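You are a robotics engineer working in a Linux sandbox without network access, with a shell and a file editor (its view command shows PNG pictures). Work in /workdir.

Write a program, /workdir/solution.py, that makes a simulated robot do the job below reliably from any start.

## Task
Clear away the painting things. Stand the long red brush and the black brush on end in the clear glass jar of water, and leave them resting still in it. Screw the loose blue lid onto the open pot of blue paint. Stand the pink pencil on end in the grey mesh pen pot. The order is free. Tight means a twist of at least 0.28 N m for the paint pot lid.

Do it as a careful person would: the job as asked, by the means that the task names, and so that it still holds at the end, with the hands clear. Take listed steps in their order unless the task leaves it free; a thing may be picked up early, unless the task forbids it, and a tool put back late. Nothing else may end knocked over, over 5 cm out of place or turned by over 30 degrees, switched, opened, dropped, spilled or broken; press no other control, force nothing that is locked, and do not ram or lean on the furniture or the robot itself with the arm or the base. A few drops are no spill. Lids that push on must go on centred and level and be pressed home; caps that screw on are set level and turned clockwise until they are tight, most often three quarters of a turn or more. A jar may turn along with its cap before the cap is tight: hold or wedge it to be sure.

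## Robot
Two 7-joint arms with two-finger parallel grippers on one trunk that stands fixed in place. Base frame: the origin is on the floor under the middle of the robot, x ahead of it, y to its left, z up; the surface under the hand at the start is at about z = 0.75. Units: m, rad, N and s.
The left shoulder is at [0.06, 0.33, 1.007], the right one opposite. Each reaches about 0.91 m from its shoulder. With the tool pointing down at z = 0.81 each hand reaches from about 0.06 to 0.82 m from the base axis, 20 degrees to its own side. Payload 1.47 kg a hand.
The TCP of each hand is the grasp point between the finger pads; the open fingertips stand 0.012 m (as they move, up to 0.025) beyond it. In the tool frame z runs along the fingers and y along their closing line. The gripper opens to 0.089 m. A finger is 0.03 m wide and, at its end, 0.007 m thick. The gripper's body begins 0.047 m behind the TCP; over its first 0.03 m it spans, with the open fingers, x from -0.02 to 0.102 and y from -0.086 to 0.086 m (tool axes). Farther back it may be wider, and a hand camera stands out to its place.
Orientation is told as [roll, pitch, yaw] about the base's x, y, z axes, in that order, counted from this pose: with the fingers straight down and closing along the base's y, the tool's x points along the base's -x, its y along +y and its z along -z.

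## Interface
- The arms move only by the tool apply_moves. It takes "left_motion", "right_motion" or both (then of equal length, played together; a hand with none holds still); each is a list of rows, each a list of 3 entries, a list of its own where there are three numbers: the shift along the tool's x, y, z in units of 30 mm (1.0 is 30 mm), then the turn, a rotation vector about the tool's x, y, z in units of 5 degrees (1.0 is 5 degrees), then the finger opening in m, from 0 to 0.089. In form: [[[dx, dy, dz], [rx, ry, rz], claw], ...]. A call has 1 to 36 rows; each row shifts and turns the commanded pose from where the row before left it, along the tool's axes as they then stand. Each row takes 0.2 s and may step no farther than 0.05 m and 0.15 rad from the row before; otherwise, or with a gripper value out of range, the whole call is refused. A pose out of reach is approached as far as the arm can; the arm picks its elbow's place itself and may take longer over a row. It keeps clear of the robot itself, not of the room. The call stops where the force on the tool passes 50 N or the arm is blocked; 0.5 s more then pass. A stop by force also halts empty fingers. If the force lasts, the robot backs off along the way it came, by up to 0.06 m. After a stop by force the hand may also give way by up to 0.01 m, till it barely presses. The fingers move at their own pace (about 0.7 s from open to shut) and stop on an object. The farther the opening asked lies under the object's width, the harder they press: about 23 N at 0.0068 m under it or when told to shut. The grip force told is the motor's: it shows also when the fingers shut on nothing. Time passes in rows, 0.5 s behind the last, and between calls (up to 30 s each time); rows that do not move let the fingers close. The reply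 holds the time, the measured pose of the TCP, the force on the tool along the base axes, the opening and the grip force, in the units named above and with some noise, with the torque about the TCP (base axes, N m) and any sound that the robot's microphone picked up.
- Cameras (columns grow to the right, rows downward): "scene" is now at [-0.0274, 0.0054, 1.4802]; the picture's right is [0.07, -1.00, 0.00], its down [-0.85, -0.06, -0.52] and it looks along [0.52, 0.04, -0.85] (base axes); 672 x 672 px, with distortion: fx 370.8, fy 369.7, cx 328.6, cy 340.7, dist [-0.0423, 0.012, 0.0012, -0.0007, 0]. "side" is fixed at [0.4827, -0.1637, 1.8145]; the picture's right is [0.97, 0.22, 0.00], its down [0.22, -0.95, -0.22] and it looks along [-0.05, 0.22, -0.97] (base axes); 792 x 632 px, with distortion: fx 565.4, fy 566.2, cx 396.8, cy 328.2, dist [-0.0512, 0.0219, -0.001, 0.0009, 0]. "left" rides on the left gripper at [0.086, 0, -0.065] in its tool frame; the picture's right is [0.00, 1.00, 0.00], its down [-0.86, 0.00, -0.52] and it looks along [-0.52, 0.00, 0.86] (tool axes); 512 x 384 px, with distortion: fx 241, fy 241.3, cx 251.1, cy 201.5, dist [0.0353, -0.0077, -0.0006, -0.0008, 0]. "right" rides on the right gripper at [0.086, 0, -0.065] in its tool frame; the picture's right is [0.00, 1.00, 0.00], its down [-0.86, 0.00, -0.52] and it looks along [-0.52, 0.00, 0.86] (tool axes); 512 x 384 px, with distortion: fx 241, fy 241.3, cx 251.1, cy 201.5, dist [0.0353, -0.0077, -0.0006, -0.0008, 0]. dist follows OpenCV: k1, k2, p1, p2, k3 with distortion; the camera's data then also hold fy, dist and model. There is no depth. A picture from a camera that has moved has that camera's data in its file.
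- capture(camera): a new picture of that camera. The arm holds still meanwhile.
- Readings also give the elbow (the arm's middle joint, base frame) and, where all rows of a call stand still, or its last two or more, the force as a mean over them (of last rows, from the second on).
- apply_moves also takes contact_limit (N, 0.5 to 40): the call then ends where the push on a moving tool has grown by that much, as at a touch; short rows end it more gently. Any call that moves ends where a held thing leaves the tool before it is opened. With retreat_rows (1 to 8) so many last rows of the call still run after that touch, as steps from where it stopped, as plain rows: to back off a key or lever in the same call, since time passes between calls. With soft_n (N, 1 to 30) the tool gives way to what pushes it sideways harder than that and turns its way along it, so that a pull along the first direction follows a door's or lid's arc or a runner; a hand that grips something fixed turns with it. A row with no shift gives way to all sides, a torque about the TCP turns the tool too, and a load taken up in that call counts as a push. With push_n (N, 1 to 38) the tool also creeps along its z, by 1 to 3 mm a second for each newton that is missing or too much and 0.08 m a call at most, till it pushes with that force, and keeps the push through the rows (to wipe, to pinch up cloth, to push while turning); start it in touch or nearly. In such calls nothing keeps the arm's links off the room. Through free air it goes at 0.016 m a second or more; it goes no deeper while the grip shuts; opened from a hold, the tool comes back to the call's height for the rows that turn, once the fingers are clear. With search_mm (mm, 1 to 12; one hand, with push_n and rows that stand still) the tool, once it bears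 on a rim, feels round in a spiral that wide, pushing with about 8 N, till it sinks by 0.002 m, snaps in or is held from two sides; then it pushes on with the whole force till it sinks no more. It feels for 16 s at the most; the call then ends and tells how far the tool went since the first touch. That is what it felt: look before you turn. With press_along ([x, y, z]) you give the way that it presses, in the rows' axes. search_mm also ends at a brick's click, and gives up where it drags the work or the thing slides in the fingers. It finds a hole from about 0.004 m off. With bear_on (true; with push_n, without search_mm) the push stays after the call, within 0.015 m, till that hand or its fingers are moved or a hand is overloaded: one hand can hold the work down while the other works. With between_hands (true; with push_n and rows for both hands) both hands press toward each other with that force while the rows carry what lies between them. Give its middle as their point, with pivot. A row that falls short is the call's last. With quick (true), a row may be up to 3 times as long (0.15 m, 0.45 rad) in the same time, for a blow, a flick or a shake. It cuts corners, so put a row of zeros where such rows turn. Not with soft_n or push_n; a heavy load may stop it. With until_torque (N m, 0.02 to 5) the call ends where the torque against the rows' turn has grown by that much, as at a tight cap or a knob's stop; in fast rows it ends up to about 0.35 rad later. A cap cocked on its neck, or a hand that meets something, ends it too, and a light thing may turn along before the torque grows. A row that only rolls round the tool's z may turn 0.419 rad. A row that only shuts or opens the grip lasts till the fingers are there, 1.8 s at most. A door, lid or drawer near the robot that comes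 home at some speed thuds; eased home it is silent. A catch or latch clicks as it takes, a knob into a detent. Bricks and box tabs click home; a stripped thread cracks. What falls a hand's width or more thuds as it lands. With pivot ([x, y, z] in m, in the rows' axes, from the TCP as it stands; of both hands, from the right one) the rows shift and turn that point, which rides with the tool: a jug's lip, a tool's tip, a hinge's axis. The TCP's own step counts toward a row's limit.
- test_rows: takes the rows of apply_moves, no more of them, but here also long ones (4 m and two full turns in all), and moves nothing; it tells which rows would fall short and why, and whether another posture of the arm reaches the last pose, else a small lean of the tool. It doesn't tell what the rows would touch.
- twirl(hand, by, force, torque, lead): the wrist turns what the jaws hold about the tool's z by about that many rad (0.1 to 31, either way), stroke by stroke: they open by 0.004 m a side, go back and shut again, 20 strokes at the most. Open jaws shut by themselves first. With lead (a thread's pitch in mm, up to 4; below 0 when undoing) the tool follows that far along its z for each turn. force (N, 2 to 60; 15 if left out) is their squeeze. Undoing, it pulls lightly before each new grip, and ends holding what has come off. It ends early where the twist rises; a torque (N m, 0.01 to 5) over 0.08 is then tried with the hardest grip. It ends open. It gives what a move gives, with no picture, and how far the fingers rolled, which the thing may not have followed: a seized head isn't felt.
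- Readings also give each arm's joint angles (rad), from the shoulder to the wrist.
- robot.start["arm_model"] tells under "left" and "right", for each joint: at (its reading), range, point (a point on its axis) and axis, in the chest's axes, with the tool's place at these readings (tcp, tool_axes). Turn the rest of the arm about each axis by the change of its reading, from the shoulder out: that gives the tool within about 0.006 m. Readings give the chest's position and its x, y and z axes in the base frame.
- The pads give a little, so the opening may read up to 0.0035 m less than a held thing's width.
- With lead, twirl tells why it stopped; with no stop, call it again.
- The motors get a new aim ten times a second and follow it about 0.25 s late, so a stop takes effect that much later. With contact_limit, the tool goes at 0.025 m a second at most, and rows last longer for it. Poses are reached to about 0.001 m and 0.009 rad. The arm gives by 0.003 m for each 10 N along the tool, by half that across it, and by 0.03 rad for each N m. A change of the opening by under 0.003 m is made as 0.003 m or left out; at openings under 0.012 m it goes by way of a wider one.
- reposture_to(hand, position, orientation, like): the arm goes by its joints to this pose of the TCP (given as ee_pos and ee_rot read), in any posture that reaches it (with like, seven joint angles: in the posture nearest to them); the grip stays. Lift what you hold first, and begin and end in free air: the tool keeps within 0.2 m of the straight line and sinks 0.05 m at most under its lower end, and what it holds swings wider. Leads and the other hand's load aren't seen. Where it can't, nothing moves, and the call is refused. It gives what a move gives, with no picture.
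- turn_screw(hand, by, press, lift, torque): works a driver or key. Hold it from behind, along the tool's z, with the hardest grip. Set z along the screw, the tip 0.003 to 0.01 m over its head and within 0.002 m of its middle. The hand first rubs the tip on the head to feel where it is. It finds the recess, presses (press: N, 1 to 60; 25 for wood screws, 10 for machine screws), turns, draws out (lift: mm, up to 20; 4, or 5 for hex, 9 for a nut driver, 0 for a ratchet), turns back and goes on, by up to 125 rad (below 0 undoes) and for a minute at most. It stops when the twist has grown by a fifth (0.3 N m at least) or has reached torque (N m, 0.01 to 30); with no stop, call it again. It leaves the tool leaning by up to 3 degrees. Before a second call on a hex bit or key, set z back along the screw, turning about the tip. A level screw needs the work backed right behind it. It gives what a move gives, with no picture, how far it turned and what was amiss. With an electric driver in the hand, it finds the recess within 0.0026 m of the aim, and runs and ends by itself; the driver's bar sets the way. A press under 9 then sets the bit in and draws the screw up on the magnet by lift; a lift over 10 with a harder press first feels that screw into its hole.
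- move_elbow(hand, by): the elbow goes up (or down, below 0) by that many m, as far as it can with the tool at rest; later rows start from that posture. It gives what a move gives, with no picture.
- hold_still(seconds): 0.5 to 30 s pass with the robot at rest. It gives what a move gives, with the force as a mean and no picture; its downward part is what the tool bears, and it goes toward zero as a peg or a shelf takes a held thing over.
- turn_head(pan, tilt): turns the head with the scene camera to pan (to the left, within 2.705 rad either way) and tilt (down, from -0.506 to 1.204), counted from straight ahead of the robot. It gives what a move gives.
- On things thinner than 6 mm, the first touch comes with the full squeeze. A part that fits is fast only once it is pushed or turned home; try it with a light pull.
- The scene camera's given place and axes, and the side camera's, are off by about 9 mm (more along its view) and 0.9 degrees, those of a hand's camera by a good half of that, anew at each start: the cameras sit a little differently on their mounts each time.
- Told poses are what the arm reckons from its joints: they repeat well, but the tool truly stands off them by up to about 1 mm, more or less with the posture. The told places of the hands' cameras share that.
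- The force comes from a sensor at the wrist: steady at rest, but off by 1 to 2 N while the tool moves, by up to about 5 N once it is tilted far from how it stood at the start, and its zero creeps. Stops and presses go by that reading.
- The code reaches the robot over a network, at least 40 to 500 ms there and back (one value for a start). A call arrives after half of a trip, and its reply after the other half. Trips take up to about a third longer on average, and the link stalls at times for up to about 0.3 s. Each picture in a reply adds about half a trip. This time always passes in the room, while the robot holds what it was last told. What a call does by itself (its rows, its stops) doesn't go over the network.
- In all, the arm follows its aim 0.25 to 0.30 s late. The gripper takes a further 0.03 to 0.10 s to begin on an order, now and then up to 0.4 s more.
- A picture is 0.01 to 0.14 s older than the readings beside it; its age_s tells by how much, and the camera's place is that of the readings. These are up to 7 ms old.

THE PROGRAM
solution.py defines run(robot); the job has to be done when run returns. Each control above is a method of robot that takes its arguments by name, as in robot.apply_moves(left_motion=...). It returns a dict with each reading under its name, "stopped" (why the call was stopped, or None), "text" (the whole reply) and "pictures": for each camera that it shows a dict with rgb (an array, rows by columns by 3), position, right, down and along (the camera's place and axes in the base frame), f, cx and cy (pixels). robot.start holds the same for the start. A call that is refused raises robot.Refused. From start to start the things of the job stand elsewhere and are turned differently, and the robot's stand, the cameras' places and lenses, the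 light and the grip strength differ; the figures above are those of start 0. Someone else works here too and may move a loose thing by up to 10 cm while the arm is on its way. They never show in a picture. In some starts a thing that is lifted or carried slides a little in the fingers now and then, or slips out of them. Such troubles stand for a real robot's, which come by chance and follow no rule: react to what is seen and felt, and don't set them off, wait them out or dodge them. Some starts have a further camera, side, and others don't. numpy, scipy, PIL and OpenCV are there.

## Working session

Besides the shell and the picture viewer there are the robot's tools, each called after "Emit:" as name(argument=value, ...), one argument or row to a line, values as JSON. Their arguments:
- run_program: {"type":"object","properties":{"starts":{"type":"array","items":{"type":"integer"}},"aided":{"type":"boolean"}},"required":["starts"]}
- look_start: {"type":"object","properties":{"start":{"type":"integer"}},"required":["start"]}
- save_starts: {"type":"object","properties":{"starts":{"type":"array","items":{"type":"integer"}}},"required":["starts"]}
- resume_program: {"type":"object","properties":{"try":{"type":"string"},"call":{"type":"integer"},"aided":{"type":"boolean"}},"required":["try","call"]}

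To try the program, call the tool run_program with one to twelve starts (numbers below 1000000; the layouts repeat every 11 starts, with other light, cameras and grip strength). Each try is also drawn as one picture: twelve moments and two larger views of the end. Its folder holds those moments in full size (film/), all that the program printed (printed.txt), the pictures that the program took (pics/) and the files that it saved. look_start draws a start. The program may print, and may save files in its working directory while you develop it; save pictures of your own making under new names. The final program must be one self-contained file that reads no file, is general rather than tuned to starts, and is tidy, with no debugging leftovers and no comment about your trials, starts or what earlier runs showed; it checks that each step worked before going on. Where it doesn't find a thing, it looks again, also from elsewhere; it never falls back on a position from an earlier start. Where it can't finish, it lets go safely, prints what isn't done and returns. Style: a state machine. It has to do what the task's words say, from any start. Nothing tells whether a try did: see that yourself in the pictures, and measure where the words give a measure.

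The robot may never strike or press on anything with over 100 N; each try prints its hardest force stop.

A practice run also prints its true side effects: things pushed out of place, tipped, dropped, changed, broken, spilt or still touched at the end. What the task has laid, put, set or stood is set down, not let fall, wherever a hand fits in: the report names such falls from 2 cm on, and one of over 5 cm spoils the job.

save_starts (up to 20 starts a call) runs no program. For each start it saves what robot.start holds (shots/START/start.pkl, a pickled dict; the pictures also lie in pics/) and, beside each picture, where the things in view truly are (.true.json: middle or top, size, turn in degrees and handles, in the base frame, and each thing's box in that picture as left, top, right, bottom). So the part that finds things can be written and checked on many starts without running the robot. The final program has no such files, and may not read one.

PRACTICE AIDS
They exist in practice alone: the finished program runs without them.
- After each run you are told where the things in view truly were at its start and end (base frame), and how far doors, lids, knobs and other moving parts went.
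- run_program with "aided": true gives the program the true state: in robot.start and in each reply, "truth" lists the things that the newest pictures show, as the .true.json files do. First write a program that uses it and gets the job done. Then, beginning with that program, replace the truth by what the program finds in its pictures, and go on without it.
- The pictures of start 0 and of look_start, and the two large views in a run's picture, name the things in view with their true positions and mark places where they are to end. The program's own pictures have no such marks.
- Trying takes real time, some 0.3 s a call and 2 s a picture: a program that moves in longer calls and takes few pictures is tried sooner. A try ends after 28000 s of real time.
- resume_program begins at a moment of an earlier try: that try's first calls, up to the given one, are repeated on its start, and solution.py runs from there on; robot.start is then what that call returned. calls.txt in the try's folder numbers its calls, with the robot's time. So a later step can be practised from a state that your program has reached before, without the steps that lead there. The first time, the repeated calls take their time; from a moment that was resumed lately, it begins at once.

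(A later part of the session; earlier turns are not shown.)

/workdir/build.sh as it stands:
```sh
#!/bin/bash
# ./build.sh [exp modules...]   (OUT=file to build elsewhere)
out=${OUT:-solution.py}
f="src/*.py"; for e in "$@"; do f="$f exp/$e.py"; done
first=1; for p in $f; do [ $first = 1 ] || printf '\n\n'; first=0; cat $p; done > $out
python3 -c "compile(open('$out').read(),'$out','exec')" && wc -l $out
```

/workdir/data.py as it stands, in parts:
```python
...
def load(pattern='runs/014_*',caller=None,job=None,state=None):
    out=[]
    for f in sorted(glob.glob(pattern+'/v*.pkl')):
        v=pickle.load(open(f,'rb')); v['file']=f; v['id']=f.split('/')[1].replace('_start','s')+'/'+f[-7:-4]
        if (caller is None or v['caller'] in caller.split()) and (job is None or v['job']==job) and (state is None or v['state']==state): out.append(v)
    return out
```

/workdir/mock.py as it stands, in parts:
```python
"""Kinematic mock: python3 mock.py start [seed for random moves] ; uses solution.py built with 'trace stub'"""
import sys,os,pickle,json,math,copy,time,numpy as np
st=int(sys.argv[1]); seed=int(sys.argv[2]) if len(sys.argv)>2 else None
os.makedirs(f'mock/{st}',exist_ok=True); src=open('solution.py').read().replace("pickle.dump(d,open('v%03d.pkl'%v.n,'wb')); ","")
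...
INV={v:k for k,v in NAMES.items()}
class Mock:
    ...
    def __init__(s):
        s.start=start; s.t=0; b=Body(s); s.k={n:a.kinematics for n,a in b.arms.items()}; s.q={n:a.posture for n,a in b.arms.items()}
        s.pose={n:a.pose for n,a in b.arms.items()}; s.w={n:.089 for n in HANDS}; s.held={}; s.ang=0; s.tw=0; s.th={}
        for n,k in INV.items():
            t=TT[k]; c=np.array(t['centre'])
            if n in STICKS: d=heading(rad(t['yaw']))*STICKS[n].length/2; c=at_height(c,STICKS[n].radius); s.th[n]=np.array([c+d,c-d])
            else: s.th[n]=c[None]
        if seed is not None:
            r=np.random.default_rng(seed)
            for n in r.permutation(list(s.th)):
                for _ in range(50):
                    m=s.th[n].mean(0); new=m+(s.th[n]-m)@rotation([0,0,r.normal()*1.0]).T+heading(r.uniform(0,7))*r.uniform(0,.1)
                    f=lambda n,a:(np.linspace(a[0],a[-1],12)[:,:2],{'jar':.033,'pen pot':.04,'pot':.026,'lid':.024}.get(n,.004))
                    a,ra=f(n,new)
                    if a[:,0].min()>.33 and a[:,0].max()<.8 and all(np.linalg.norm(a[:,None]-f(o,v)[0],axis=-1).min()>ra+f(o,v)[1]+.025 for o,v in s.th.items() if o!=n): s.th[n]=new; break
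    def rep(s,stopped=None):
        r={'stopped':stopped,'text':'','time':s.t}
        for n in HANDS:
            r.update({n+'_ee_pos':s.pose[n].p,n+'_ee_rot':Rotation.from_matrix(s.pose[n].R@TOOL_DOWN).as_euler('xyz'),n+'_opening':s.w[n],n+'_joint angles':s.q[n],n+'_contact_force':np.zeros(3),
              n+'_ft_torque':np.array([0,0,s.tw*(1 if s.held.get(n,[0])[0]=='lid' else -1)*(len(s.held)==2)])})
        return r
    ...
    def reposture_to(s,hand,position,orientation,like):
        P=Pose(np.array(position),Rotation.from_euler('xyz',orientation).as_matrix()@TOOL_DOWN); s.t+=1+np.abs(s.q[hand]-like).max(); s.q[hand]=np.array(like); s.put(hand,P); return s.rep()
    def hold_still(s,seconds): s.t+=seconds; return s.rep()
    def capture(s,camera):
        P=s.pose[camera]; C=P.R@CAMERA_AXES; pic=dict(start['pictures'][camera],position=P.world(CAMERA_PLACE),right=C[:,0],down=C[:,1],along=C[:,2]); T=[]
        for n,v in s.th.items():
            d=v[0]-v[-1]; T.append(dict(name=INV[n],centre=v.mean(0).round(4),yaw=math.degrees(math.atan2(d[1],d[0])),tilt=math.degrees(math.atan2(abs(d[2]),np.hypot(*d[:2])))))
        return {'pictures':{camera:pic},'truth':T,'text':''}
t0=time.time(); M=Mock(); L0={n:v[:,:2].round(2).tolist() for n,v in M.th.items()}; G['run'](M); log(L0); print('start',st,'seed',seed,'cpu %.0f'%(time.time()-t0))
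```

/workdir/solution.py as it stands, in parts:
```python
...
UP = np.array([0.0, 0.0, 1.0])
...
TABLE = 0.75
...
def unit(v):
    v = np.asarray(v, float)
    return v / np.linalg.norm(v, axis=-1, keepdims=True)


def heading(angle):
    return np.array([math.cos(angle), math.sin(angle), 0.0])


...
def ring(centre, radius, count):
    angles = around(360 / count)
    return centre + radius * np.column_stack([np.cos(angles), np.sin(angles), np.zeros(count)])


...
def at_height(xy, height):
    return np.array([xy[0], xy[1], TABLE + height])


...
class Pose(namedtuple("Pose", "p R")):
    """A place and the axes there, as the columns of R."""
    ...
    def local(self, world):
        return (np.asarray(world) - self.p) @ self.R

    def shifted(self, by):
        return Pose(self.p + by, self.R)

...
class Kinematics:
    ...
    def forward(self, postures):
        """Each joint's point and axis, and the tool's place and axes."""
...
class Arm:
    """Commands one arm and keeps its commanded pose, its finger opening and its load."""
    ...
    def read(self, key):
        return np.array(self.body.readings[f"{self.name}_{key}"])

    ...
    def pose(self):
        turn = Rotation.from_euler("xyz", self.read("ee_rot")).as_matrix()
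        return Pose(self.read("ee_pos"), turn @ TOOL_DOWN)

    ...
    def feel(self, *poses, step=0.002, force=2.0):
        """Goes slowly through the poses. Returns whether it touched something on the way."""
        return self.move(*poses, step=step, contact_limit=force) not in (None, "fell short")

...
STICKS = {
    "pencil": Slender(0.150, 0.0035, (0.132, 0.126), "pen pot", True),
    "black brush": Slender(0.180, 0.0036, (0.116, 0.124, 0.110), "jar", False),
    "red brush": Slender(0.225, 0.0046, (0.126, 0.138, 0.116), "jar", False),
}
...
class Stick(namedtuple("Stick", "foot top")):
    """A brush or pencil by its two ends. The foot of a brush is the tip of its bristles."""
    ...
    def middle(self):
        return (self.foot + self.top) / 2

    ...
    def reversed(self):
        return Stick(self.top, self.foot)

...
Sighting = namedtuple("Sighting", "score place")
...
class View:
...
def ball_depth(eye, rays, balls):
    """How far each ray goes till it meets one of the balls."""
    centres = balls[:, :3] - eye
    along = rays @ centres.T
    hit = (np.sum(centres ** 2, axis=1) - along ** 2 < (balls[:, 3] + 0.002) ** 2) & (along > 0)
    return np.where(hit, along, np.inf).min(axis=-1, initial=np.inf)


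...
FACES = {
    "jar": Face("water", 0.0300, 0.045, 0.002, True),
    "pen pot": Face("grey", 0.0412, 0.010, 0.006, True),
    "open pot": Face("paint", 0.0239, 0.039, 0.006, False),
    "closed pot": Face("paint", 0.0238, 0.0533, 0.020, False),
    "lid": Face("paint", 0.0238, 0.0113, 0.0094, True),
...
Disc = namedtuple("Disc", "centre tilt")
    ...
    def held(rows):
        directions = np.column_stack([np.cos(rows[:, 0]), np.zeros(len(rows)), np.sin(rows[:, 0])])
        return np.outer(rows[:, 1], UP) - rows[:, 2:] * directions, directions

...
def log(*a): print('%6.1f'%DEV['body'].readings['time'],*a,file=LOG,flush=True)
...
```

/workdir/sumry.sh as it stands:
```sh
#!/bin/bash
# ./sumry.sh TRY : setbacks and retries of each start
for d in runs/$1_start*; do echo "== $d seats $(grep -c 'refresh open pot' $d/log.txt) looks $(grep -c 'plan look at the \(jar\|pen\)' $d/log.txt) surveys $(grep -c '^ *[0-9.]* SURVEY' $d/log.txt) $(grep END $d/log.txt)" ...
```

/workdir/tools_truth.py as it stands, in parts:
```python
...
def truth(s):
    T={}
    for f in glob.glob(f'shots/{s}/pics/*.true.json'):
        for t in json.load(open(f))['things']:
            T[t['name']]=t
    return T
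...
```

Emit:
run_program(
  starts=[34,35,36,37,38,39,40,41,42,43,44],
)

```text
start 34: the program ran to its end; ended at 550 s after 312 calls; force stops 0; side effects: none; picture: runs/017_start34/film.png
truly, at the start (base frame, m): art brush middle [0.589, 0.292, 0.755], turned -98.0 degrees; rinsing jar middle [0.496, -0.029, 0.794], turned -99.0 degrees; paste brush middle [0.503, -0.431, 0.754], turned -5.0 degrees; paint pot middle [0.642, 0.085, 0.775], turned 151.0 degrees; coloured pencil middle [0.697, -0.035, 0.753], turned -33.0 degrees; pen pot middle [0.566, -0.221, 0.799], turned -149.0 degrees; paint pot lid middle [0.5, 0.15, 0.756], turned -90.0 degrees; paper swim ring middle [0.685, -0.265, 0.75], its own corners [[0.674, -0.254, 0.75], [0.674, -0.276, 0.75], [0.696, -0.276, 0.75], [0.696, -0.254, 0.75]], 100% lying open; paper swim ring middle [0.68, -0.335, 0.75], its own corners [[0.669, -0.324, 0.75], [0.669, -0.346, 0.75], [0.691, -0.346, 0.75], [0.691, -0.325, 0.75]], 100% lying open
truly, at the end (base frame, m): art brush middle [0.522, -0.016, 0.851], turned -156.0 degrees; rinsing jar middle [0.496, -0.029, 0.794], turned -99.0 degrees; paste brush middle [0.515, -0.028, 0.832], turned -154.0 degrees; paint pot middle [0.64, 0.077, 0.775], turned 117.0 degrees; coloured pencil middle [0.564, -0.213, 0.815], turned -95.0 degrees; pen pot middle [0.566, -0.221, 0.799], turned -149.0 degrees
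truly, parts that move: black binder clip upper wire turns from 0 (shut) to 160 (open) degrees: -0 at the start, -0 to -0 on the way, -0 at the end; black binder clip jaw turns from 0 (shut) to 38 (open) degrees: -0 at the start, -0 to -0 on the way, -0 at the end; black binder clip lower wire turns from 0 (shut) to 160 (open) degrees: -0 at the start, -0 to -0 on the way, -0 at the end; hot glue rod slides from 0 (shut) to 45 (open) mm: 0 at the start, 0 to 0 on the way, 0 at the end; glue gun switch slides from 0 (shut) to 8 (open) mm: 0 at the start, 0 to 0 on the way, 0 at the end; glue gun trigger slides from 0 (shut) to 10 (open) mm: -0 at the start, -0 to -0 on the way, -0 at the end
the lid is tight at a twist of 0.49 N m
TAKE_STICK: the right arm was stopped: stopped in row 4 (right hand): the held thing left the tool; the commanded pose is now the measured one
STAND_STICK: the right arm was stopped: stopped (right hand): the held thing left the tool; the commanded pose is now the measured one
TAKE_STICK: the right arm was stopped: stopped in row 4 (right hand): the held thing left the tool; the commanded pose is now the measured one
done: screw the lid tight onto the paint pot
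done: stand the pencil in the pen pot
done: stand the black brush in the jar
done: stand the red brush in the jar

start 35: the program ran to its end; ended at 316 s after 221 calls; force stops 0; side effects: none; picture: runs/017_start35/film.png
truly, at the start (base frame, m): art brush middle [0.624, 0.241, 0.755], turned 137.0 degrees; rinsing jar middle [0.669, -0.089, 0.794], turned 104.0 degrees; paste brush middle [0.63, -0.512, 0.754], turned -43.0 degrees; paint pot middle [0.555, -0.061, 0.775], turned 73.0 degrees; coloured pencil middle [0.746, -0.196, 0.753], turned -27.0 degrees; pen pot middle [0.604, -0.33, 0.799], turned -2.0 degrees; paint pot lid middle [0.55, 0.1, 0.756], turned -90.0 degrees; paper swim ring middle [0.735, -0.315, 0.75], its own corners [[0.724, -0.304, 0.75], [0.724, -0.326, 0.75], [0.746, -0.326, 0.75], [0.746, -0.304, 0.75]], 100% lying open; paper swim ring middle [0.73, -0.385, 0.75], its own corners [[0.719, -0.374, 0.75], [0.719, -0.396, 0.75], [0.741, -0.396, 0.75], [0.741, -0.375, 0.75]], 100% lying open
truly, at the end (base frame, m): art brush middle [0.673, -0.06, 0.852], turned -106.0 degrees; rinsing jar middle [0.669, -0.089, 0.794], turned 104.0 degrees; paste brush middle [0.678, -0.073, 0.831], turned -106.0 degrees; paint pot middle [0.558, -0.063, 0.775], turned 63.0 degrees; coloured pencil middle [0.608, -0.323, 0.815], turned -121.0 degrees; pen pot middle [0.604, -0.33, 0.799], turned -2.0 degrees
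truly, parts that move: black binder clip jaw turns from 0 (shut) to 38 (open) degrees: -0 at the start, -0 to -0 on the way, -0 at the end; black binder clip upper wire turns from 0 (shut) to 160 (open) degrees: -0 at the start, -0 to -0 on the way, -0 at the end; black binder clip lower wire turns from 0 (shut) to 160 (open) degrees: -0 at the start, -0 to -0 on the way, -0 at the end; hot glue rod slides from 0 (shut) to 45 (open) mm: 0 at the start, 0 to 0 on the way, 0 at the end; glue gun switch slides from 0 (shut) to 8 (open) mm: 0 at the start, 0 to 0 on the way, 0 at the end; glue gun trigger slides from 0 (shut) to 10 (open) mm: -0 at the start, -0 to -0 on the way, -0 at the end
the lid is tight at a twist of 0.38 N m
done: screw the lid tight onto the paint pot
done: stand the pencil in the pen pot
done: stand the black brush in the jar
done: stand the red brush in the jar

start 36: the program ran to its end; ended at 370 s after 227 calls; force stops 0; side effects: none; picture: runs/017_start36/film.png
truly, at the start (base frame, m): art brush middle [0.564, 0.3, 0.755], turned 51.0 degrees; rinsing jar middle [0.695, -0.025, 0.794], turned -170.0 degrees; paste brush middle [0.542, -0.378, 0.754], turned 133.0 degrees; paint pot middle [0.435, -0.009, 0.775], turned 68.0 degrees; coloured pencil middle [0.688, -0.178, 0.753], turned -143.0 degrees; pen pot middle [0.417, -0.242, 0.799], turned 93.0 degrees; paint pot lid middle [0.5, 0.15, 0.756], turned -90.0 degrees; paper swim ring middle [0.685, -0.265, 0.75], its own corners [[0.674, -0.254, 0.75], [0.674, -0.276, 0.75], [0.696, -0.276, 0.75], [0.696, -0.254, 0.75]], 100% lying open; paper swim ring middle [0.68, -0.335, 0.75], its own corners [[0.669, -0.324, 0.75], [0.669, -0.346, 0.75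], [0.691, -0.346, 0.75], [0.691, -0.325, 0.75]], 100% lying open
truly, at the end (base frame, m): art brush middle [0.72, -0.039, 0.852], turned 167.0 degrees; rinsing jar middle [0.695, -0.025, 0.794], turned -170.0 degrees; paste brush middle [0.713, -0.021, 0.831], turned 176.0 degrees; paint pot middle [0.437, -0.01, 0.775], turned 51.0 degrees; coloured pencil middle [0.421, -0.262, 0.823], turned -79.0 degrees; pen pot middle [0.417, -0.242, 0.799], turned 93.0 degrees
truly, parts that move: black binder clip upper wire turns from 0 (shut) to 160 (open) degrees: -0 at the start, -0 to -0 on the way, -0 at the end; black binder clip jaw turns from 0 (shut) to 38 (open) degrees: -0 at the start, -0 to -0 on the way, -0 at the end; black binder clip lower wire turns from 0 (shut) to 160 (open) degrees: -0 at the start, -0 to -0 on the way, -0 at the end; hot glue rod slides from 0 (shut) to 45 (open) mm: 0 at the start, 0 to 0 on the way, 0 at the end; glue gun switch slides from 0 (shut) to 8 (open) mm: 0 at the start, 0 to 0 on the way, 0 at the end; glue gun trigger slides from 0 (shut) to 10 (open) mm: -0 at the start, -0 to -0 on the way, -0 at the end
the lid is tight at a twist of 0.47 N m
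done: screw the lid tight onto the paint pot
done: stand the pencil in the pen pot
done: stand the black brush in the jar
done: stand the red brush in the jar

start 37: the program ran to its end; ended at 397 s after 228 calls; force stops 0; side effects: none; picture: runs/017_start37/film.png
truly, at the start (base frame, m): art brush middle [0.595, 0.184, 0.755], turned -14.0 degrees; rinsing jar middle [0.506, -0.05, 0.794], turned -168.0 degrees; paste brush middle [0.641, -0.309, 0.754], turned 35.0 degrees; paint pot middle [0.68, 0.031, 0.775], turned 68.0 degrees; coloured pencil middle [0.724, -0.159, 0.753], turned 3.0 degrees; pen pot middle [0.499, -0.211, 0.799], turned -76.0 degrees; paint pot lid middle [0.55, 0.1, 0.756], turned -90.0 degrees
truly, at the end (base frame, m): art brush middle [0.528, -0.069, 0.851], turned 133.0 degrees; rinsing jar middle [0.506, -0.05, 0.794], turned -168.0 degrees; paste brush middle [0.515, -0.066, 0.831], turned 133.0 degrees; paint pot middle [0.682, 0.026, 0.775], turned 46.0 degrees; coloured pencil middle [0.497, -0.203, 0.815], turned -79.0 degrees; pen pot middle [0.499, -0.211, 0.799], turned -76.0 degrees
truly, parts that move: black binder clip jaw turns from 0 (shut) to 38 (open) degrees: -0 at the start, -0 to -0 on the way, -0 at the end; black binder clip upper wire turns from 0 (shut) to 160 (open) degrees: -0 at the start, -0 to -0 on the way, -0 at the end; black binder clip lower wire turns from 0 (shut) to 160 (open) degrees: -0 at the start, -0 to -0 on the way, -0 at the end; hot glue rod slides from 0 (shut) to 45 (open) mm: 0 at the start, 0 to 0 on the way, 0 at the end; glue gun switch slides from 0 (shut) to 8 (open) mm: 0 at the start, 0 to 0 on the way, 0 at the end
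the lid is tight at a twist of 0.50 N m
done: screw the lid tight onto the paint pot
done: stand the pencil in the pen pot
done: stand the black brush in the jar
done: stand the red brush in the jar

start 38: the program ran to its end; ended at 359 s after 267 calls; force stops 0; side effects: none; picture: runs/017_start38/film.png
truly, at the start (base frame, m): art brush middle [0.538, 0.423, 0.755], turned 93.0 degrees; rinsing jar middle [0.601, 0.029, 0.794], turned 52.0 degrees; paste brush middle [0.446, -0.266, 0.754], turned -133.0 degrees; paint pot middle [0.462, 0.041, 0.775], turned 94.0 degrees; coloured pencil middle [0.693, -0.139, 0.753], turned 5.0 degrees; pen pot middle [0.441, -0.092, 0.799], turned -64.0 degrees; paint pot lid middle [0.5, 0.2, 0.756], turned -90.0 degrees
truly, at the end (base frame, m): art brush middle [0.601, 0.058, 0.852], turned -104.0 degrees; rinsing jar middle [0.601, 0.029, 0.794], turned 52.0 degrees; paste brush middle [0.606, 0.046, 0.831], turned -103.0 degrees; paint pot middle [0.462, 0.042, 0.775], turned 91.0 degrees; coloured pencil middle [0.44, -0.084, 0.815], turned -82.0 degrees; pen pot middle [0.441, -0.092, 0.799], turned -64.0 degrees
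truly, parts that move: black binder clip upper wire turns from 0 (shut) to 160 (open) degrees: -0 at the start, -0 to -0 on the way, -0 at the end; black binder clip jaw turns from 0 (shut) to 38 (open) degrees: -0 at the start, -0 to -0 on the way, -0 at the end; black binder clip lower wire turns from 0 (shut) to 160 (open) degrees: -0 at the start, -0 to -0 on the way, -0 at the end; hot glue rod slides from 0 (shut) to 45 (open) mm: 0 at the start, 0 to 0 on the way, 0 at the end
the lid is tight at a twist of 0.48 N m
done: screw the lid tight onto the paint pot
done: stand the pencil in the pen pot
done: stand the black brush in the jar
done: stand the red brush in the jar

start 39: the program ran to its end; ended at 398 s after 275 calls; force stops 0; side effects: none; picture: runs/017_start39/film.png
truly, at the start (base frame, m): art brush middle [0.656, 0.194, 0.755], turned -4.0 degrees; rinsing jar middle [0.533, -0.192, 0.794], turned 69.0 degrees; paste brush middle [0.517, -0.507, 0.754], turned -15.0 degrees; paint pot middle [0.529, -0.029, 0.775], turned 31.0 degrees; coloured pencil middle [0.752, -0.223, 0.753], turned 66.0 degrees; pen pot middle [0.607, -0.412, 0.799], turned 81.0 degrees; paint pot lid middle [0.55, 0.1, 0.756], turned -90.0 degrees
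truly, at the end (base frame, m): art brush middle [0.556, -0.21, 0.852], turned 154.0 degrees; rinsing jar middle [0.533, -0.192, 0.794], turned 69.0 degrees; paste brush middle [0.55, -0.198, 0.831], turned 151.0 degrees; paint pot middle [0.533, -0.031, 0.775], turned 14.0 degrees; coloured pencil middle [0.609, -0.42, 0.815], turned 115.0 degrees; pen pot middle [0.607, -0.412, 0.799], turned 81.0 degrees
truly, parts that move: black binder clip jaw turns from 0 (shut) to 38 (open) degrees: -0 at the start, -0 to -0 on the way, -0 at the end; black binder clip upper wire turns from 0 (shut) to 160 (open) degrees: -0 at the start, -0 to -0 on the way, -0 at the end; black binder clip lower wire turns from 0 (shut) to 160 (open) degrees: -0 at the start, -0 to -0 on the way, -0 at the end; hot glue rod slides from 0 (shut) to 45 (open) mm: 0 at the start, 0 to 0 on the way, 0 at the end; glue gun switch slides from 0 (shut) to 8 (open) mm: 0 at the start, 0 to 0 on the way, 0 at the end; glue gun trigger slides from 0 (shut) to 10 (open) mm: -0 at the start, -0 to -0 on the way, -0 at the end
the lid is tight at a twist of 0.47 N m
STAND_STICK: found no way to look at the pen pot
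done: screw the lid tight onto the paint pot
done: stand the pencil in the pen pot
done: stand the black brush in the jar
done: stand the red brush in the jar

start 40: the program ran to its end; ended at 321 s after 226 calls; force stops 0; side effects: none; picture: runs/017_start40/film.png
truly, at the start (base frame, m): art brush middle [0.589, 0.325, 0.755], turned 140.0 degrees; rinsing jar middle [0.541, 0.112, 0.794], turned -32.0 degrees; paste brush middle [0.349, -0.348, 0.754], turned 99.0 degrees; paint pot middle [0.375, 0.041, 0.775], turned -140.0 degrees; coloured pencil middle [0.6, -0.134, 0.753], turned -138.0 degrees; pen pot middle [0.421, -0.175, 0.799], turned 29.0 degrees; paint pot lid middle [0.45, 0.15, 0.756], turned -90.0 degrees
truly, at the end (base frame, m): art brush middle [0.57, 0.108, 0.851], turned 161.0 degrees; rinsing jar middle [0.541, 0.112, 0.794], turned -32.0 degrees; paste brush middle [0.554, 0.098, 0.832], turned 154.0 degrees; paint pot middle [0.368, 0.04, 0.775], turned -176.0 degrees; coloured pencil middle [0.426, -0.184, 0.817], turned -61.0 degrees; pen pot middle [0.421, -0.175, 0.799], turned 29.0 degrees
truly, parts that move: black binder clip upper wire turns from 0 (shut) to 160 (open) degrees: -0 at the start, -0 to -0 on the way, -0 at the end; black binder clip jaw turns from 0 (shut) to 38 (open) degrees: -0 at the start, -0 to -0 on the way, -0 at the end; black binder clip lower wire turns from 0 (shut) to 160 (open) degrees: -0 at the start, -0 to -0 on the way, -0 at the end; hot glue rod slides from 0 (shut) to 45 (open) mm: 0 at the start, 0 to 0 on the way, 0 at the end; glue gun trigger slides from 0 (shut) to 10 (open) mm: -0 at the start, -0 to -0 on the way, -0 at the end
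the lid is tight at a twist of 0.45 N m
done: screw the lid tight onto the paint pot
done: stand the pencil in the pen pot
done: stand the black brush in the jar
done: stand the red brush in the jar

start 41: the program ran to its end; ended at 389 s after 229 calls; force stops 0; side effects: none; picture: runs/017_start41/film.png
truly, at the start (base frame, m): art brush middle [0.516, 0.374, 0.755], turned -162.0 degrees; rinsing jar middle [0.548, 0.021, 0.794], turned -39.0 degrees; paste brush middle [0.371, -0.052, 0.754], turned 53.0 degrees; paint pot middle [0.392, 0.093, 0.775], turned 125.0 degrees; coloured pencil middle [0.605, -0.087, 0.753], turned 2.0 degrees; pen pot middle [0.457, -0.271, 0.799], turned 2.0 degrees; paint pot lid middle [0.45, 0.2, 0.756], turned -90.0 degrees
truly, at the end (base frame, m): art brush middle [0.543, -0.007, 0.851], turned 86.0 degrees; rinsing jar middle [0.548, 0.021, 0.794], turned -39.0 degrees; paste brush middle [0.552, 0.002, 0.832], turned 84.0 degrees; paint pot middle [0.391, 0.09, 0.775], turned 108.0 degrees; coloured pencil middle [0.458, -0.262, 0.815], turned -83.0 degrees; pen pot middle [0.457, -0.271, 0.799], turned 2.0 degrees
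truly, parts that move: black binder clip upper wire turns from 0 (shut) to 160 (open) degrees: -0 at the start, -0 to -0 on the way, -0 at the end; black binder clip jaw turns from 0 (shut) to 38 (open) degrees: -0 at the start, -0 to -0 on the way, -0 at the end; black binder clip lower wire turns from 0 (shut) to 160 (open) degrees: -0 at the start, -0 to -0 on the way, -0 at the end; hot glue rod slides from 0 (shut) to 45 (open) mm: 0 at the start, 0 to 0 on the way, 0 at the end; glue gun switch slides from 0 (shut) to 8 (open) mm: 0 at the start, 0 to 0 on the way, 0 at the end; glue gun trigger slides from 0 (shut) to 10 (open) mm: -0 at the start, -0 to -0 on the way, -0 at the end
the lid is tight at a twist of 0.46 N m
done: screw the lid tight onto the paint pot
done: stand the pencil in the pen pot
done: stand the black brush in the jar
done: stand the red brush in the jar

start 42: the program ran to its end; ended at 329 s after 223 calls; force stops 0; side effects: none; picture: runs/017_start42/film.png
truly, at the start (base frame, m): art brush middle [0.544, 0.334, 0.755], turned 170.0 degrees; rinsing jar middle [0.631, 0.051, 0.794], turned 173.0 degrees; paste brush middle [0.531, -0.249, 0.754], turned 71.0 degrees; paint pot middle [0.483, 0.069, 0.775], turned 36.0 degrees; coloured pencil middle [0.673, -0.076, 0.753], turned 60.0 degrees; pen pot middle [0.376, -0.125, 0.799], turned 66.0 degrees; paint pot lid middle [0.45, 0.2, 0.756], turned -90.0 degrees; paper swim ring middle [0.635, -0.215, 0.75], its own corners [[0.624, -0.204, 0.75], [0.624, -0.226, 0.75], [0.646, -0.226, 0.75], [0.646, -0.204, 0.75]], 100% lying open; paper swim ring middle [0.63, -0.285, 0.75], its own corners [[0.619, -0.274, 0.75], [0.619, -0.296, 0.75], [0.641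, -0.296, 0.75], [0.641, -0.275, 0.75]], 100% lying open
truly, at the end (base frame, m): art brush middle [0.659, 0.044, 0.851], turned 162.0 degrees; rinsing jar middle [0.631, 0.051, 0.794], turned 173.0 degrees; paste brush middle [0.646, 0.04, 0.831], turned 162.0 degrees; paint pot middle [0.485, 0.066, 0.775], turned 24.0 degrees; coloured pencil middle [0.382, -0.13, 0.815], turned 125.0 degrees; pen pot middle [0.376, -0.125, 0.799], turned 66.0 degrees
truly, parts that move: black binder clip upper wire turns from 0 (shut) to 160 (open) degrees: -0 at the start, -0 to -0 on the way, -0 at the end; black binder clip jaw turns from 0 (shut) to 38 (open) degrees: -0 at the start, -0 to -0 on the way, -0 at the end; black binder clip lower wire turns from 0 (shut) to 160 (open) degrees: -0 at the start, -0 to -0 on the way, -0 at the end; hot glue rod slides from 0 (shut) to 45 (open) mm: 0 at the start, 0 to 0 on the way, 0 at the end; glue gun switch slides from 0 (shut) to 8 (open) mm: 0 at the start, 0 to 0 on the way, 0 at the end
solution.py:29: RuntimeWarning: invalid value encountered in divide
  return v / np.linalg.norm(v, axis=-1, keepdims=True)
the lid is tight at a twist of 0.49 N m
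done: screw the lid tight onto the paint pot
done: stand the pencil in the pen pot
done: stand the black brush in the jar
done: stand the red brush in the jar

start 43: the program ran to its end; ended at 374 s after 255 calls; force stops 0; side effects: none; picture: runs/017_start43/film.png
truly, at the start (base frame, m): art brush middle [0.444, 0.431, 0.755], turned -44.0 degrees; rinsing jar middle [0.501, 0.025, 0.794], turned 127.0 degrees; paste brush middle [0.644, -0.319, 0.754], turned -178.0 degrees; paint pot middle [0.639, 0.13, 0.775], turned 135.0 degrees; coloured pencil middle [0.656, -0.124, 0.753], turned 136.0 degrees; pen pot middle [0.486, -0.323, 0.799], turned -103.0 degrees; paper swim ring middle [0.685, -0.215, 0.75], its own corners [[0.674, -0.204, 0.75], [0.674, -0.226, 0.75], [0.696, -0.226, 0.75], [0.696, -0.204, 0.75]], 100% lying open; paint pot lid middle [0.5, 0.2, 0.756], turned -90.0 degrees; paper swim ring middle [0.68, -0.285, 0.75], its own corners [[0.669, -0.274, 0.75], [0.669, -0.296, 0.75], [0.691, -0.296, 0.75], [0.691, -0.275, 0.75]], 100% lying open
truly, at the end (base frame, m): art brush middle [0.528, 0.016, 0.851], turned 157.0 degrees; rinsing jar middle [0.501, 0.025, 0.794], turned 127.0 degrees; paste brush middle [0.514, 0.012, 0.832], turned 152.0 degrees; paint pot middle [0.642, 0.128, 0.775], turned 108.0 degrees; coloured pencil middle [0.492, -0.302, 0.823], turned 80.0 degrees; pen pot middle [0.486, -0.322, 0.799], turned -103.0 degrees
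truly, parts that move: black binder clip upper wire turns from 0 (shut) to 160 (open) degrees: -0 at the start, -0 to -0 on the way, -0 at the end; black binder clip jaw turns from 0 (shut) to 38 (open) degrees: -0 at the start, -0 to -0 on the way, -0 at the end; black binder clip lower wire turns from 0 (shut) to 160 (open) degrees: -0 at the start, -0 to -0 on the way, -0 at the end; hot glue rod slides from 0 (shut) to 45 (open) mm: 0 at the start, 0 to 0 on the way, 0 at the end; glue gun switch slides from 0 (shut) to 8 (open) mm: 0 at the start, 0 to 0 on the way, 0 at the end; glue gun trigger slides from 0 (shut) to 10 (open) mm: -0 at the start, -0 to -0 on the way, -0 at the end
the lid is tight at a twist of 0.51 N m
STAND_STICK: the left arm was stopped: stopped (left hand): the held thing left the tool; the commanded pose is now the measured one
done: screw the lid tight onto the paint pot
done: stand the pencil in the pen pot
done: stand the black brush in the jar
done: stand the red brush in the jar

start 44: the program ran to its end; ended at 414 s after 259 calls; force stops 0; side effects: none; picture: runs/017_start44/film.png
truly, at the start (base frame, m): art brush middle [0.508, 0.383, 0.755], turned 42.0 degrees; rinsing jar middle [0.44, 0.105, 0.794], turned 127.0 degrees; paste brush middle [0.569, -0.177, 0.754], turned 178.0 degrees; paint pot middle [0.689, 0.089, 0.775], turned 27.0 degrees; coloured pencil middle [0.718, -0.114, 0.753], turned -123.0 degrees; pen pot middle [0.574, -0.26, 0.799], turned -142.0 degrees; paint pot lid middle [0.5, 0.2, 0.756], turned -90.0 degrees
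truly, at the end (base frame, m): art brush middle [0.439, 0.076, 0.851], turned 83.0 degrees; rinsing jar middle [0.44, 0.105, 0.794], turned 127.0 degrees; paste brush middle [0.431, 0.121, 0.831], turned -73.0 degrees; paint pot middle [0.693, 0.085, 0.775], turned -13.0 degrees; coloured pencil middle [0.585, -0.277, 0.823], turned -59.0 degrees; pen pot middle [0.574, -0.26, 0.799], turned -142.0 degrees
truly, parts that move: black binder clip upper wire turns from 0 (shut) to 160 (open) degrees: -0 at the start, -0 to -0 on the way, -0 at the end; black binder clip jaw turns from 0 (shut) to 38 (open) degrees: -0 at the start, -0 to -0 on the way, -0 at the end; black binder clip lower wire turns from 0 (shut) to 160 (open) degrees: -0 at the start, -0 to -0 on the way, -0 at the end; hot glue rod slides from 0 (shut) to 45 (open) mm: 0 at the start, 0 to 0 on the way, 0 at the end; glue gun switch slides from 0 (shut) to 8 (open) mm: 0 at the start, 0 to 0 on the way, 0 at the end
the lid is tight at a twist of 0.46 N m
done: screw the lid tight onto the paint pot
done: stand the pencil in the pen pot
done: stand the black brush in the jar
done: stand the red brush in the jar
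```

View /workdir/runs/017_start34/film.png

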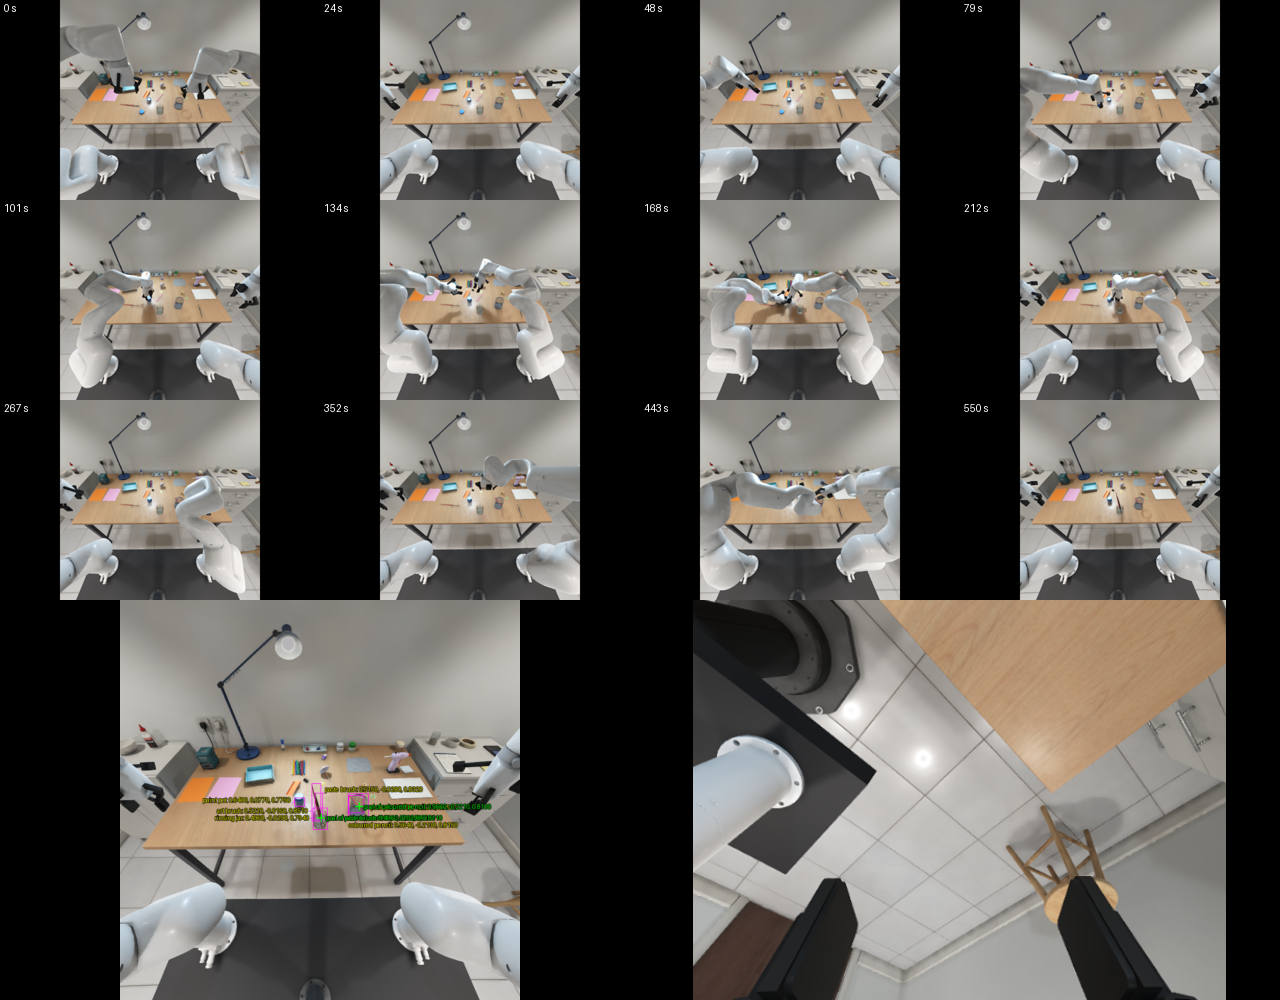

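```bash
cd /workdir && ./sumry.sh 017; grep -vE '^\s*[0-9.]+\s+view' runs/017_start34/log.txt | cut -c1-200 | awk '/TAKE_STICK black/{f=1} f' | head -70
```

```text
== runs/017_start34 seats 1 looks 3 surveys 5  550.3 END cpu 47
 274.7 !! Setback('the right arm was stopped: stopped in row 4 (right hand): the held thing left the tool; the commanded pose is now the measured one')
 328.1    sound 195 heard: thud
 330.7    noplan the jar 86 [0.021, 0.021, 0.021, 0.021, 0.021, 0.021] [0.09]
 330.7 !! Setback('the right arm was stopped: stopped (right hand): the held thing left the tool; the commanded pose is now the measured one')
 382.8 !! Setback('the right arm was stopped: stopped in row 4 (right hand): the held thing left the tool; the commanded pose is now the measured one')
== runs/017_start35 seats 1 looks 3 surveys 2  316.3 END cpu 28
 256.7    refused reposture_to it found no way there; nothing moved
== runs/017_start36 seats 1 looks 3 surveys 2  369.4 END cpu 28
 300.4    refused reposture_to it found no way there; nothing moved
== runs/017_start37 seats 1 looks 3 surveys 2  397.3 END cpu 29
 331.2    refused reposture_to it found no way there; nothing moved
== runs/017_start38 seats 3 looks 3 surveys 2  359.4 END cpu 30
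 298.9    refused reposture_to it found no way there; nothing moved
== runs/017_start39 seats 1 looks 4 surveys 3  397.7 END cpu 37
 190.6    noplan look at the pen pot 0 [] []
 190.6 !! Setback('found no way to look at the pen pot')
 291.4    refused reposture_to it found no way there; nothing moved
 340.3    refused reposture_to it found no way there; nothing moved
== runs/017_start40 seats 1 looks 3 surveys 2  321.5 END cpu 26
== runs/017_start41 seats 1 looks 3 surveys 2  389.1 END cpu 29
 316.5    refused reposture_to it found no way there; nothing moved
== runs/017_start42 seats 1 looks 3 surveys 2  329.3 END cpu 27
== runs/017_start43 seats 1 looks 3 surveys 3  373.8 END cpu 35
 267.5    refused reposture_to it found no way there; nothing moved
 270.8    noplan the jar 20 [0.02, 0.02, 0.02, 0.02, 0.02, 0.02] [0.1267]
 270.8 !! Setback('the left arm was stopped: stopped (left hand): the held thing left the tool; the commanded pose is now the measured one')
 313.1    refused reposture_to it found no way there; nothing moved
== runs/017_start44 seats 1 looks 3 surveys 3  413.4 END cpu 34
 232.3 SHIFT_STICK black brush call 152 cpu 16
 248.7 TAKE_STICK black brush call 156 cpu 16
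 260.7    plan reach the black brush right n 3 rank 0 cost 0.80 route 0.00 [0.116 0.   ]
 260.7        refresh black brush True black brush [ 1.5 -1.3  0. ]
 271.5        touch sank 12.8 calls 3 F [-0.3  1.4  2.5] at [-33.3 -29.2]
 273.1    stopped apply_moves 168 stopped in row 4 (right hand): the held thing left the tool; the commanded pose is now the measured one
 274.7 !! Setback('the right arm was stopped: stopped in row 4 (right hand): the held thing left the tool; the commanded pose is now the measured one')
 274.7 RECOVER black brush call 168 cpu 16
 284.5 CALIBRATE black brush call 173 cpu 16
 284.5 SURVEY black brush call 173 cpu 16
 302.8    scene jar [ 0.496 -0.029] pen pot [ 0.567 -0.221] closed pot [0.639 0.077] | pencil [ 0.564 -0.213]UP black brush [ 0.5   -0.432] red brush [0.587 0.294]
 302.8 CHOOSE black brush call 183 cpu 22
 302.8 TAKE_STICK black brush call 183 cpu 22
 314.1    plan reach the black brush right n 3 rank 0 cost 0.69 route 0.00 [0.116 0.   ]
 314.1        refresh black brush True black brush [-1.8 -1.5  0. ]
 324.9        touch sank 12.4 calls 3 F [-2.   0.6  2.9] at [29.6  7.4]
 328.1 STAND_STICK black brush call 194 cpu 23
 328.1    stopped reposture_to 195 stopped (right hand): the held thing left the tool; the commanded pose is now the measured one
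 328.1    sound 195 heard: thud
 330.7    noplan the jar 86 [0.021, 0.021, 0.021, 0.021, 0.021, 0.021] [0.09]
 330.7 !! Setback('the right arm was stopped: stopped (right hand): the held thing left the tool; the commanded pose is now the measured one')
 330.7 RECOVER black brush call 195 cpu 24
 340.6 CALIBRATE black brush call 200 cpu 24
 340.6 SURVEY black brush call 200 cpu 24
 355.0    scene jar [ 0.494 -0.029] pen pot [ 0.567 -0.221] closed pot [0.638 0.077] | pencil [ 0.564 -0.212]UP black brush [ 0.504 -0.426] red brush [0.587 0.29 ]
 355.0 CHOOSE black brush call 210 cpu 30
 355.0 TAKE_STICK black brush call 210 cpu 30
 364.8    plan reach the black brush right n 3 rank 0 cost 0.62 route 0.00 [0.116 0.   ]
 364.8        refresh black brush True black brush [-1.9 -1.1  0. ]
 375.3        touch sank 13.5 calls 3 F [-0.2 -0.9  2.6] at [-4.2 -4.2]
 381.3    stopped apply_moves 220 stopped in row 4 (right hand): the held thing left the tool; the commanded pose is now the measured one
 382.8 !! Setback('the right arm was stopped: stopped in row 4 (right hand): the held thing left the tool; the commanded pose is now the measured one')
 382.8 RECOVER black brush call 220 cpu 30
 392.7 CALIBRATE black brush call 225 cpu 30
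 392.7 SURVEY black brush call 225 cpu 30
 407.9    scene jar [ 0.496 -0.029] pen pot [ 0.567 -0.221] closed pot [0.639 0.078] | pencil [ 0.564 -0.212]UP black brush [ 0.493 -0.427] red brush [0.588 0.294]
 407.9 CHOOSE black brush call 235 cpu 36
 407.9 TAKE_STICK red brush call 235 cpu 36
 418.6    plan reach the red brush left n 3 rank 0 cost 0.36 route 0.00 [0.126 0.   ]
 418.6        refresh red brush True red brush [-1.2 -2.9  0. ]
 429.5        touch sank 13.5 calls 3 F [0.4 1.6 2.5] at [11.5  7.7]
 432.7 STAND_STICK red brush call 246 cpu 37
 438.3    plan the jar left n 96 rank 0 cost 0.51 route 0.08 [0.3491 0.     0.    ]
 442.6    plan look at the jar right n 49 rank 0 cost 1.89 route 1.65 
 442.6        find_held 0.48 foot-guess [ 1.7  0.  -3.5]
 442.6        refresh jar True jar [ 1.3 -0.5]
 459.1 CHECK_STICK red brush call 260 cpu 39
 461.4        find_standing 1.27 [0.58, 0.69]
 464.8        find_standing 1.27 [0.59, 0.69]
 464.8 CHOOSE red brush call 266 cpu 39
 464.8 TAKE_STICK black brush call 266 cpu 39
 471.6    plan reach the black brush right n 3 rank 0 cost 0.88 route 0.00 [0.116 0.   ]
 471.6        refresh black brush True black brush [ 1.6 -1.2  0. ]
 482.4        touch sank 13.0 calls 3 F [-0.6  0.2  2.7] at [  8. -32.]
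 485.6 STAND_STICK black brush call 277 cpu 40
 490.0    plan the jar right n 10 rank 0 cost 2.80 route 2.11 [ 0.3491 -0.014   0.8727]
 496.4    plan look at the jar left n 70 rank 0 cost 1.97 route 1.68 
 496.4        find_held 0.61 foot-guess [ 2.3  0.  -2.9]
 496.4        refresh jar True jar [-3.2  0.6]
 511.6 CHECK_STICK black brush call 290 cpu 41
 513.9        find_standing 0.93 [0.43, 0.51]
 517.2        find_standing 0.92 [0.4, 0.53]
 517.2 CHOOSE black brush call 296 cpu 42
 517.2 SURVEY black brush call 296 cpu 42
 534.2    scene jar [ 0.495 -0.03 ] pen pot [ 0.566 -0.221] closed pot [0.638 0.077] | pencil [ 0.563 -0.213]UP black brush [ 0.516 -0.027]UP red brush [ 0.523 -0.017]UP
 534.2 CHOOSE black brush call 306 cpu 47
 534.2 FINISH black brush call 306 cpu 47
 534.2 RECOVER black brush call 306 cpu 47
 550.3 END cpu 47
```

```bash
cd /workdir && cat > exp/stub.py <<'EOF'
# ---- dev: perception by truth, for mock.py
class View:
    def __init__(s,picture,correction,robot_balls):
        s.robot_balls=robot_balls; s.camera=Pose(np.array(picture['position']),np.column_stack([picture['right'],picture['down'],picture['along']]))
    def sees(s,points):
        points=np.reshape(points,(-1,3)); local=s.camera.local(points)
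        out=np.any(np.abs(local[:,:2])>local[:,2:]*(1.02,0.76),axis=1)|(ball_depth(s.camera.p,unit(points-s.camera.p),s.robot_balls)<np.linalg.norm(local,axis=1))
        return 1-out.mean()
def true_round(view,name):
    T=view.truth; on=np.hypot(*(np.array(T['lid']['centre'])-T['pot']['centre'])[:2])<0.005 and T['lid']['centre'][2]<0.8035
    t=T.get({'open pot':'pot','closed pot':'pot'}.get(name,name))
    if (name=='lid' and t['centre'][2]>0.77) or (name=='open pot' and on) or (name=='closed pot' and not on): return None
    if view.sees(ring(at_height(t['centre'],FACES[name].height),FACES[name].radius,12))<0.55: return None
    return Sighting(1,np.array(t['centre'][:2]))
def true_stick(view,name): return Stick(*view.truth[name]['ends'])
def find_round(view,name,near=None,least=0): return true_round(view,name)
def find_lying(view,name,near=None,least=0):
    s=true_stick(view,name)
    if s.middle[2]<0.76 and view.sees(np.linspace(*s,12))>0.6: return Sighting(1,s)
def find_standing(views,name,xy,least=0):
    s=true_stick(views[0],name); s=s if s.stands else s.reversed()
    if s.stands and s.middle[2]<0.87 and sum(v.sees(np.linspace(*s,12)) for v in views)>0.6: return Sighting(1,s)
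def standing_match(*a): return 1
def stick_match(*a): return [0]
def find_held(view,name,pose,guess,flipped):
    s=true_stick(view,name)
    if view.sees(np.linspace(*s,12))>0.35: return Sighting(1,Stick(*(pose.local(s.reversed() if flipped else s)*(1,0,1))))
def fit_lid(view,guess,face): return Disc(np.array(view.truth['lid']['centre'])+UP*0.006,0)
def fit_mount(views,xy): return np.zeros(6)
class Clutter:
    def __init__(s,views,scene): pass
    def distance(s,p):
        p=p[...,:2]-DEV['lid0']
        return np.maximum(0,np.minimum(np.minimum(0.30-p[...,0],0.33-p[...,1]),p[...,1]+0.72))
def td(self,depth,force=1.5): return np.array([.01,0,0]) if self.feel(self.aim.shifted(-depth*UP)) else None
Arm.touch_down=td
EOF
python3 - <<'EOF'
s=open('mock.py').read()
a=s.index('st=int(sys.argv[1])'); b=s.index('INV={')
s=s[:a]+'''seed=int(sys.argv[1]); st=seed%11
os.makedirs(f'mock/{seed}',exist_ok=True); src=open('mock_solution.py').read().replace("pickle.dump(d,open('v%03d.pkl'%v.n,'wb')); ","")
start=pickle.load(open(f'shots/{st}/start.pkl','rb'))
os.chdir(f'mock/{seed}'); G={}; exec(compile(src,'/workdir/mock_solution.py','exec'),G); globals().update({k:v for k,v in G.items() if not k.startswith('__')})
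BOX={'red brush':(-.08,.15,0.05,.3),'jar':(-.07,.2,-.33,0),'black brush':(-.1,.15,-.63,-.25),'pot':(-.08,.2,-.25,.03),'pencil':(.12,.23,-.36,-.15),'pen pot':(-.085,.1,-.55,-.25)}
GAP=float(os.environ.get('GAP',.03)); SPREAD=float(os.environ.get('SPREAD',0))
'''+s[b:]
a=s.index('        for n,k in INV.items():'); b=s.index('    def rep(')
s=s[:a]+'''        r=np.random.default_rng(seed); lid=np.array([r.choice([.45,.5,.55]),r.choice([.1,.15,.2])]); DEV['lid0']=lid; s.edge=lid[0]-.125; s.out=[]
        s.th={'lid':at_height(lid,.006)[None]}
        f=lambda n,a:(np.linspace(a[0],a[-1],12)[:,:2],{'jar':.033,'pen pot':.04,'pot':.026,'lid':.024}.get(n,.004))
        for n in r.permutation(list(BOX)):
            for _ in range(5000):
                xy=lid+[r.uniform(*BOX[n][:2]),r.uniform(*BOX[n][2:])]+heading(r.uniform(0,7))[:2]*r.uniform(0,SPREAD)
                if n in STICKS: d=heading(r.uniform(0,7))*STICKS[n].length/2; c=at_height(xy,STICKS[n].radius); new=np.array([c+d,c-d])
                else: new=at_height(xy,{'jar':.044,'pen pot':.049,'pot':.025}[n])[None]
                a,ra=f(n,new)
                if a[:,0].min()-ra>s.edge and a[:,0].max()+ra<lid[0]+.3 and all(np.linalg.norm(a[:,None]-f(o,v)[0],axis=-1).min()>ra+f(o,v)[1]+GAP for o,v in s.th.items()): break
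            s.th[str(n)]=new
'''+s[b:]
s=s.replace("s.t+=1+np.abs(s.q[hand]-like).max();","s.t+=1+np.abs(s.q[hand]-like).max(); s.sweep(hand,like);")
s=s.replace("    def hold_still(",'''    def sweep(s,n,like):
        if n in s.held:
            _,_,p,R=s.k[n].forward(np.linspace(s.q[n],like,40)); m=p+R@s.held[n][1].mean(0)
            s.out+=list(np.column_stack([m[:,0]-s.edge,m[:,1],m[:,2]-TABLE])[::max(1,int(2/np.abs(s.q[n]-like).max()))])
    def hold_still(''')
s=s.replace("dict(name=INV[n],","dict(ends=v,name=INV[n],")
s=s[:s.index('t0=time.time()')]+'''t0=time.time(); M=Mock(); L0={n:v[:,:2].round(2).tolist() for n,v in M.th.items()}; G['run'](M); log(L0); o=np.array(M.out or [[1,0,0]])
print('seed',seed,'cpu %.0f'%(time.time()-t0),'over edge %d/%d min %.2f y %.2f z %.2f'%((o[:,0]<0.02).sum(),len(o),o[:,0].min(),np.abs(o[:,1]).max(),o[:,2].max()))
'''
s=s.replace('python3 mock.py start [seed for random moves] ; uses solution.py built with \'trace stub\'','python3 mock.py seed ; uses OUT=mock_solution.py ./build.sh trace stub')
open('mock.py','w').write(s)
EOF
cat > mockall.sh <<'EOF'
#!/bin/bash
# mockall.sh first last : random layouts
export OMP_NUM_THREADS=1
OUT=mock_solution.py ./build.sh trace stub >/dev/null
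seq $1 $2 | xargs -P2 -I{} sh -c 'o=$(timeout 400 python3 mock.py {} 2>&1 | grep -v "^done\|is tight" | sort | uniq -c | tail -6); n=$(grep -c SHIFT_S mock/{}/log.txt); m=$(grep -c SHIFT_P mock/{}/log.txt); p=$(grep "noplan\|MOCK" mock/{}/log.txt | head -1| cut -c1-110); echo "{}: $(echo "$o" | tr -s " " | tr "\n" ";") shifts $n/$m $p"'
EOF
rm -rf mock; time ./mockall.sh 0 3
```

```text
1:  1 seed 1 cpu 10 over edge 0/185 min 0.11 y 0.31 z 0.29; shifts 0/0 
2:  1 NOT DONE: screw the lid tight onto the paint pot; 6 SEAT_LID: found no way to get the lid over the pot; 1 seed 2 cpu 19 over edge 0/190 min 0.07 y 0.41 z 0.37; shifts 1/0   53.6    noplan get the lid over the pot 0 [] []
3:  1 seed 3 cpu 11 over edge 0/165 min 0.07 y 0.30 z 0.37; shifts 0/0 
0:  1 NOT DONE: screw the lid tight onto the paint pot; 1 seed 0 cpu 55 over edge 0/170 min 0.07 y 0.36 z 0.29; shifts 0/6 
real	0m55.287s
user	1m34.446s
sys	0m0.316s
```

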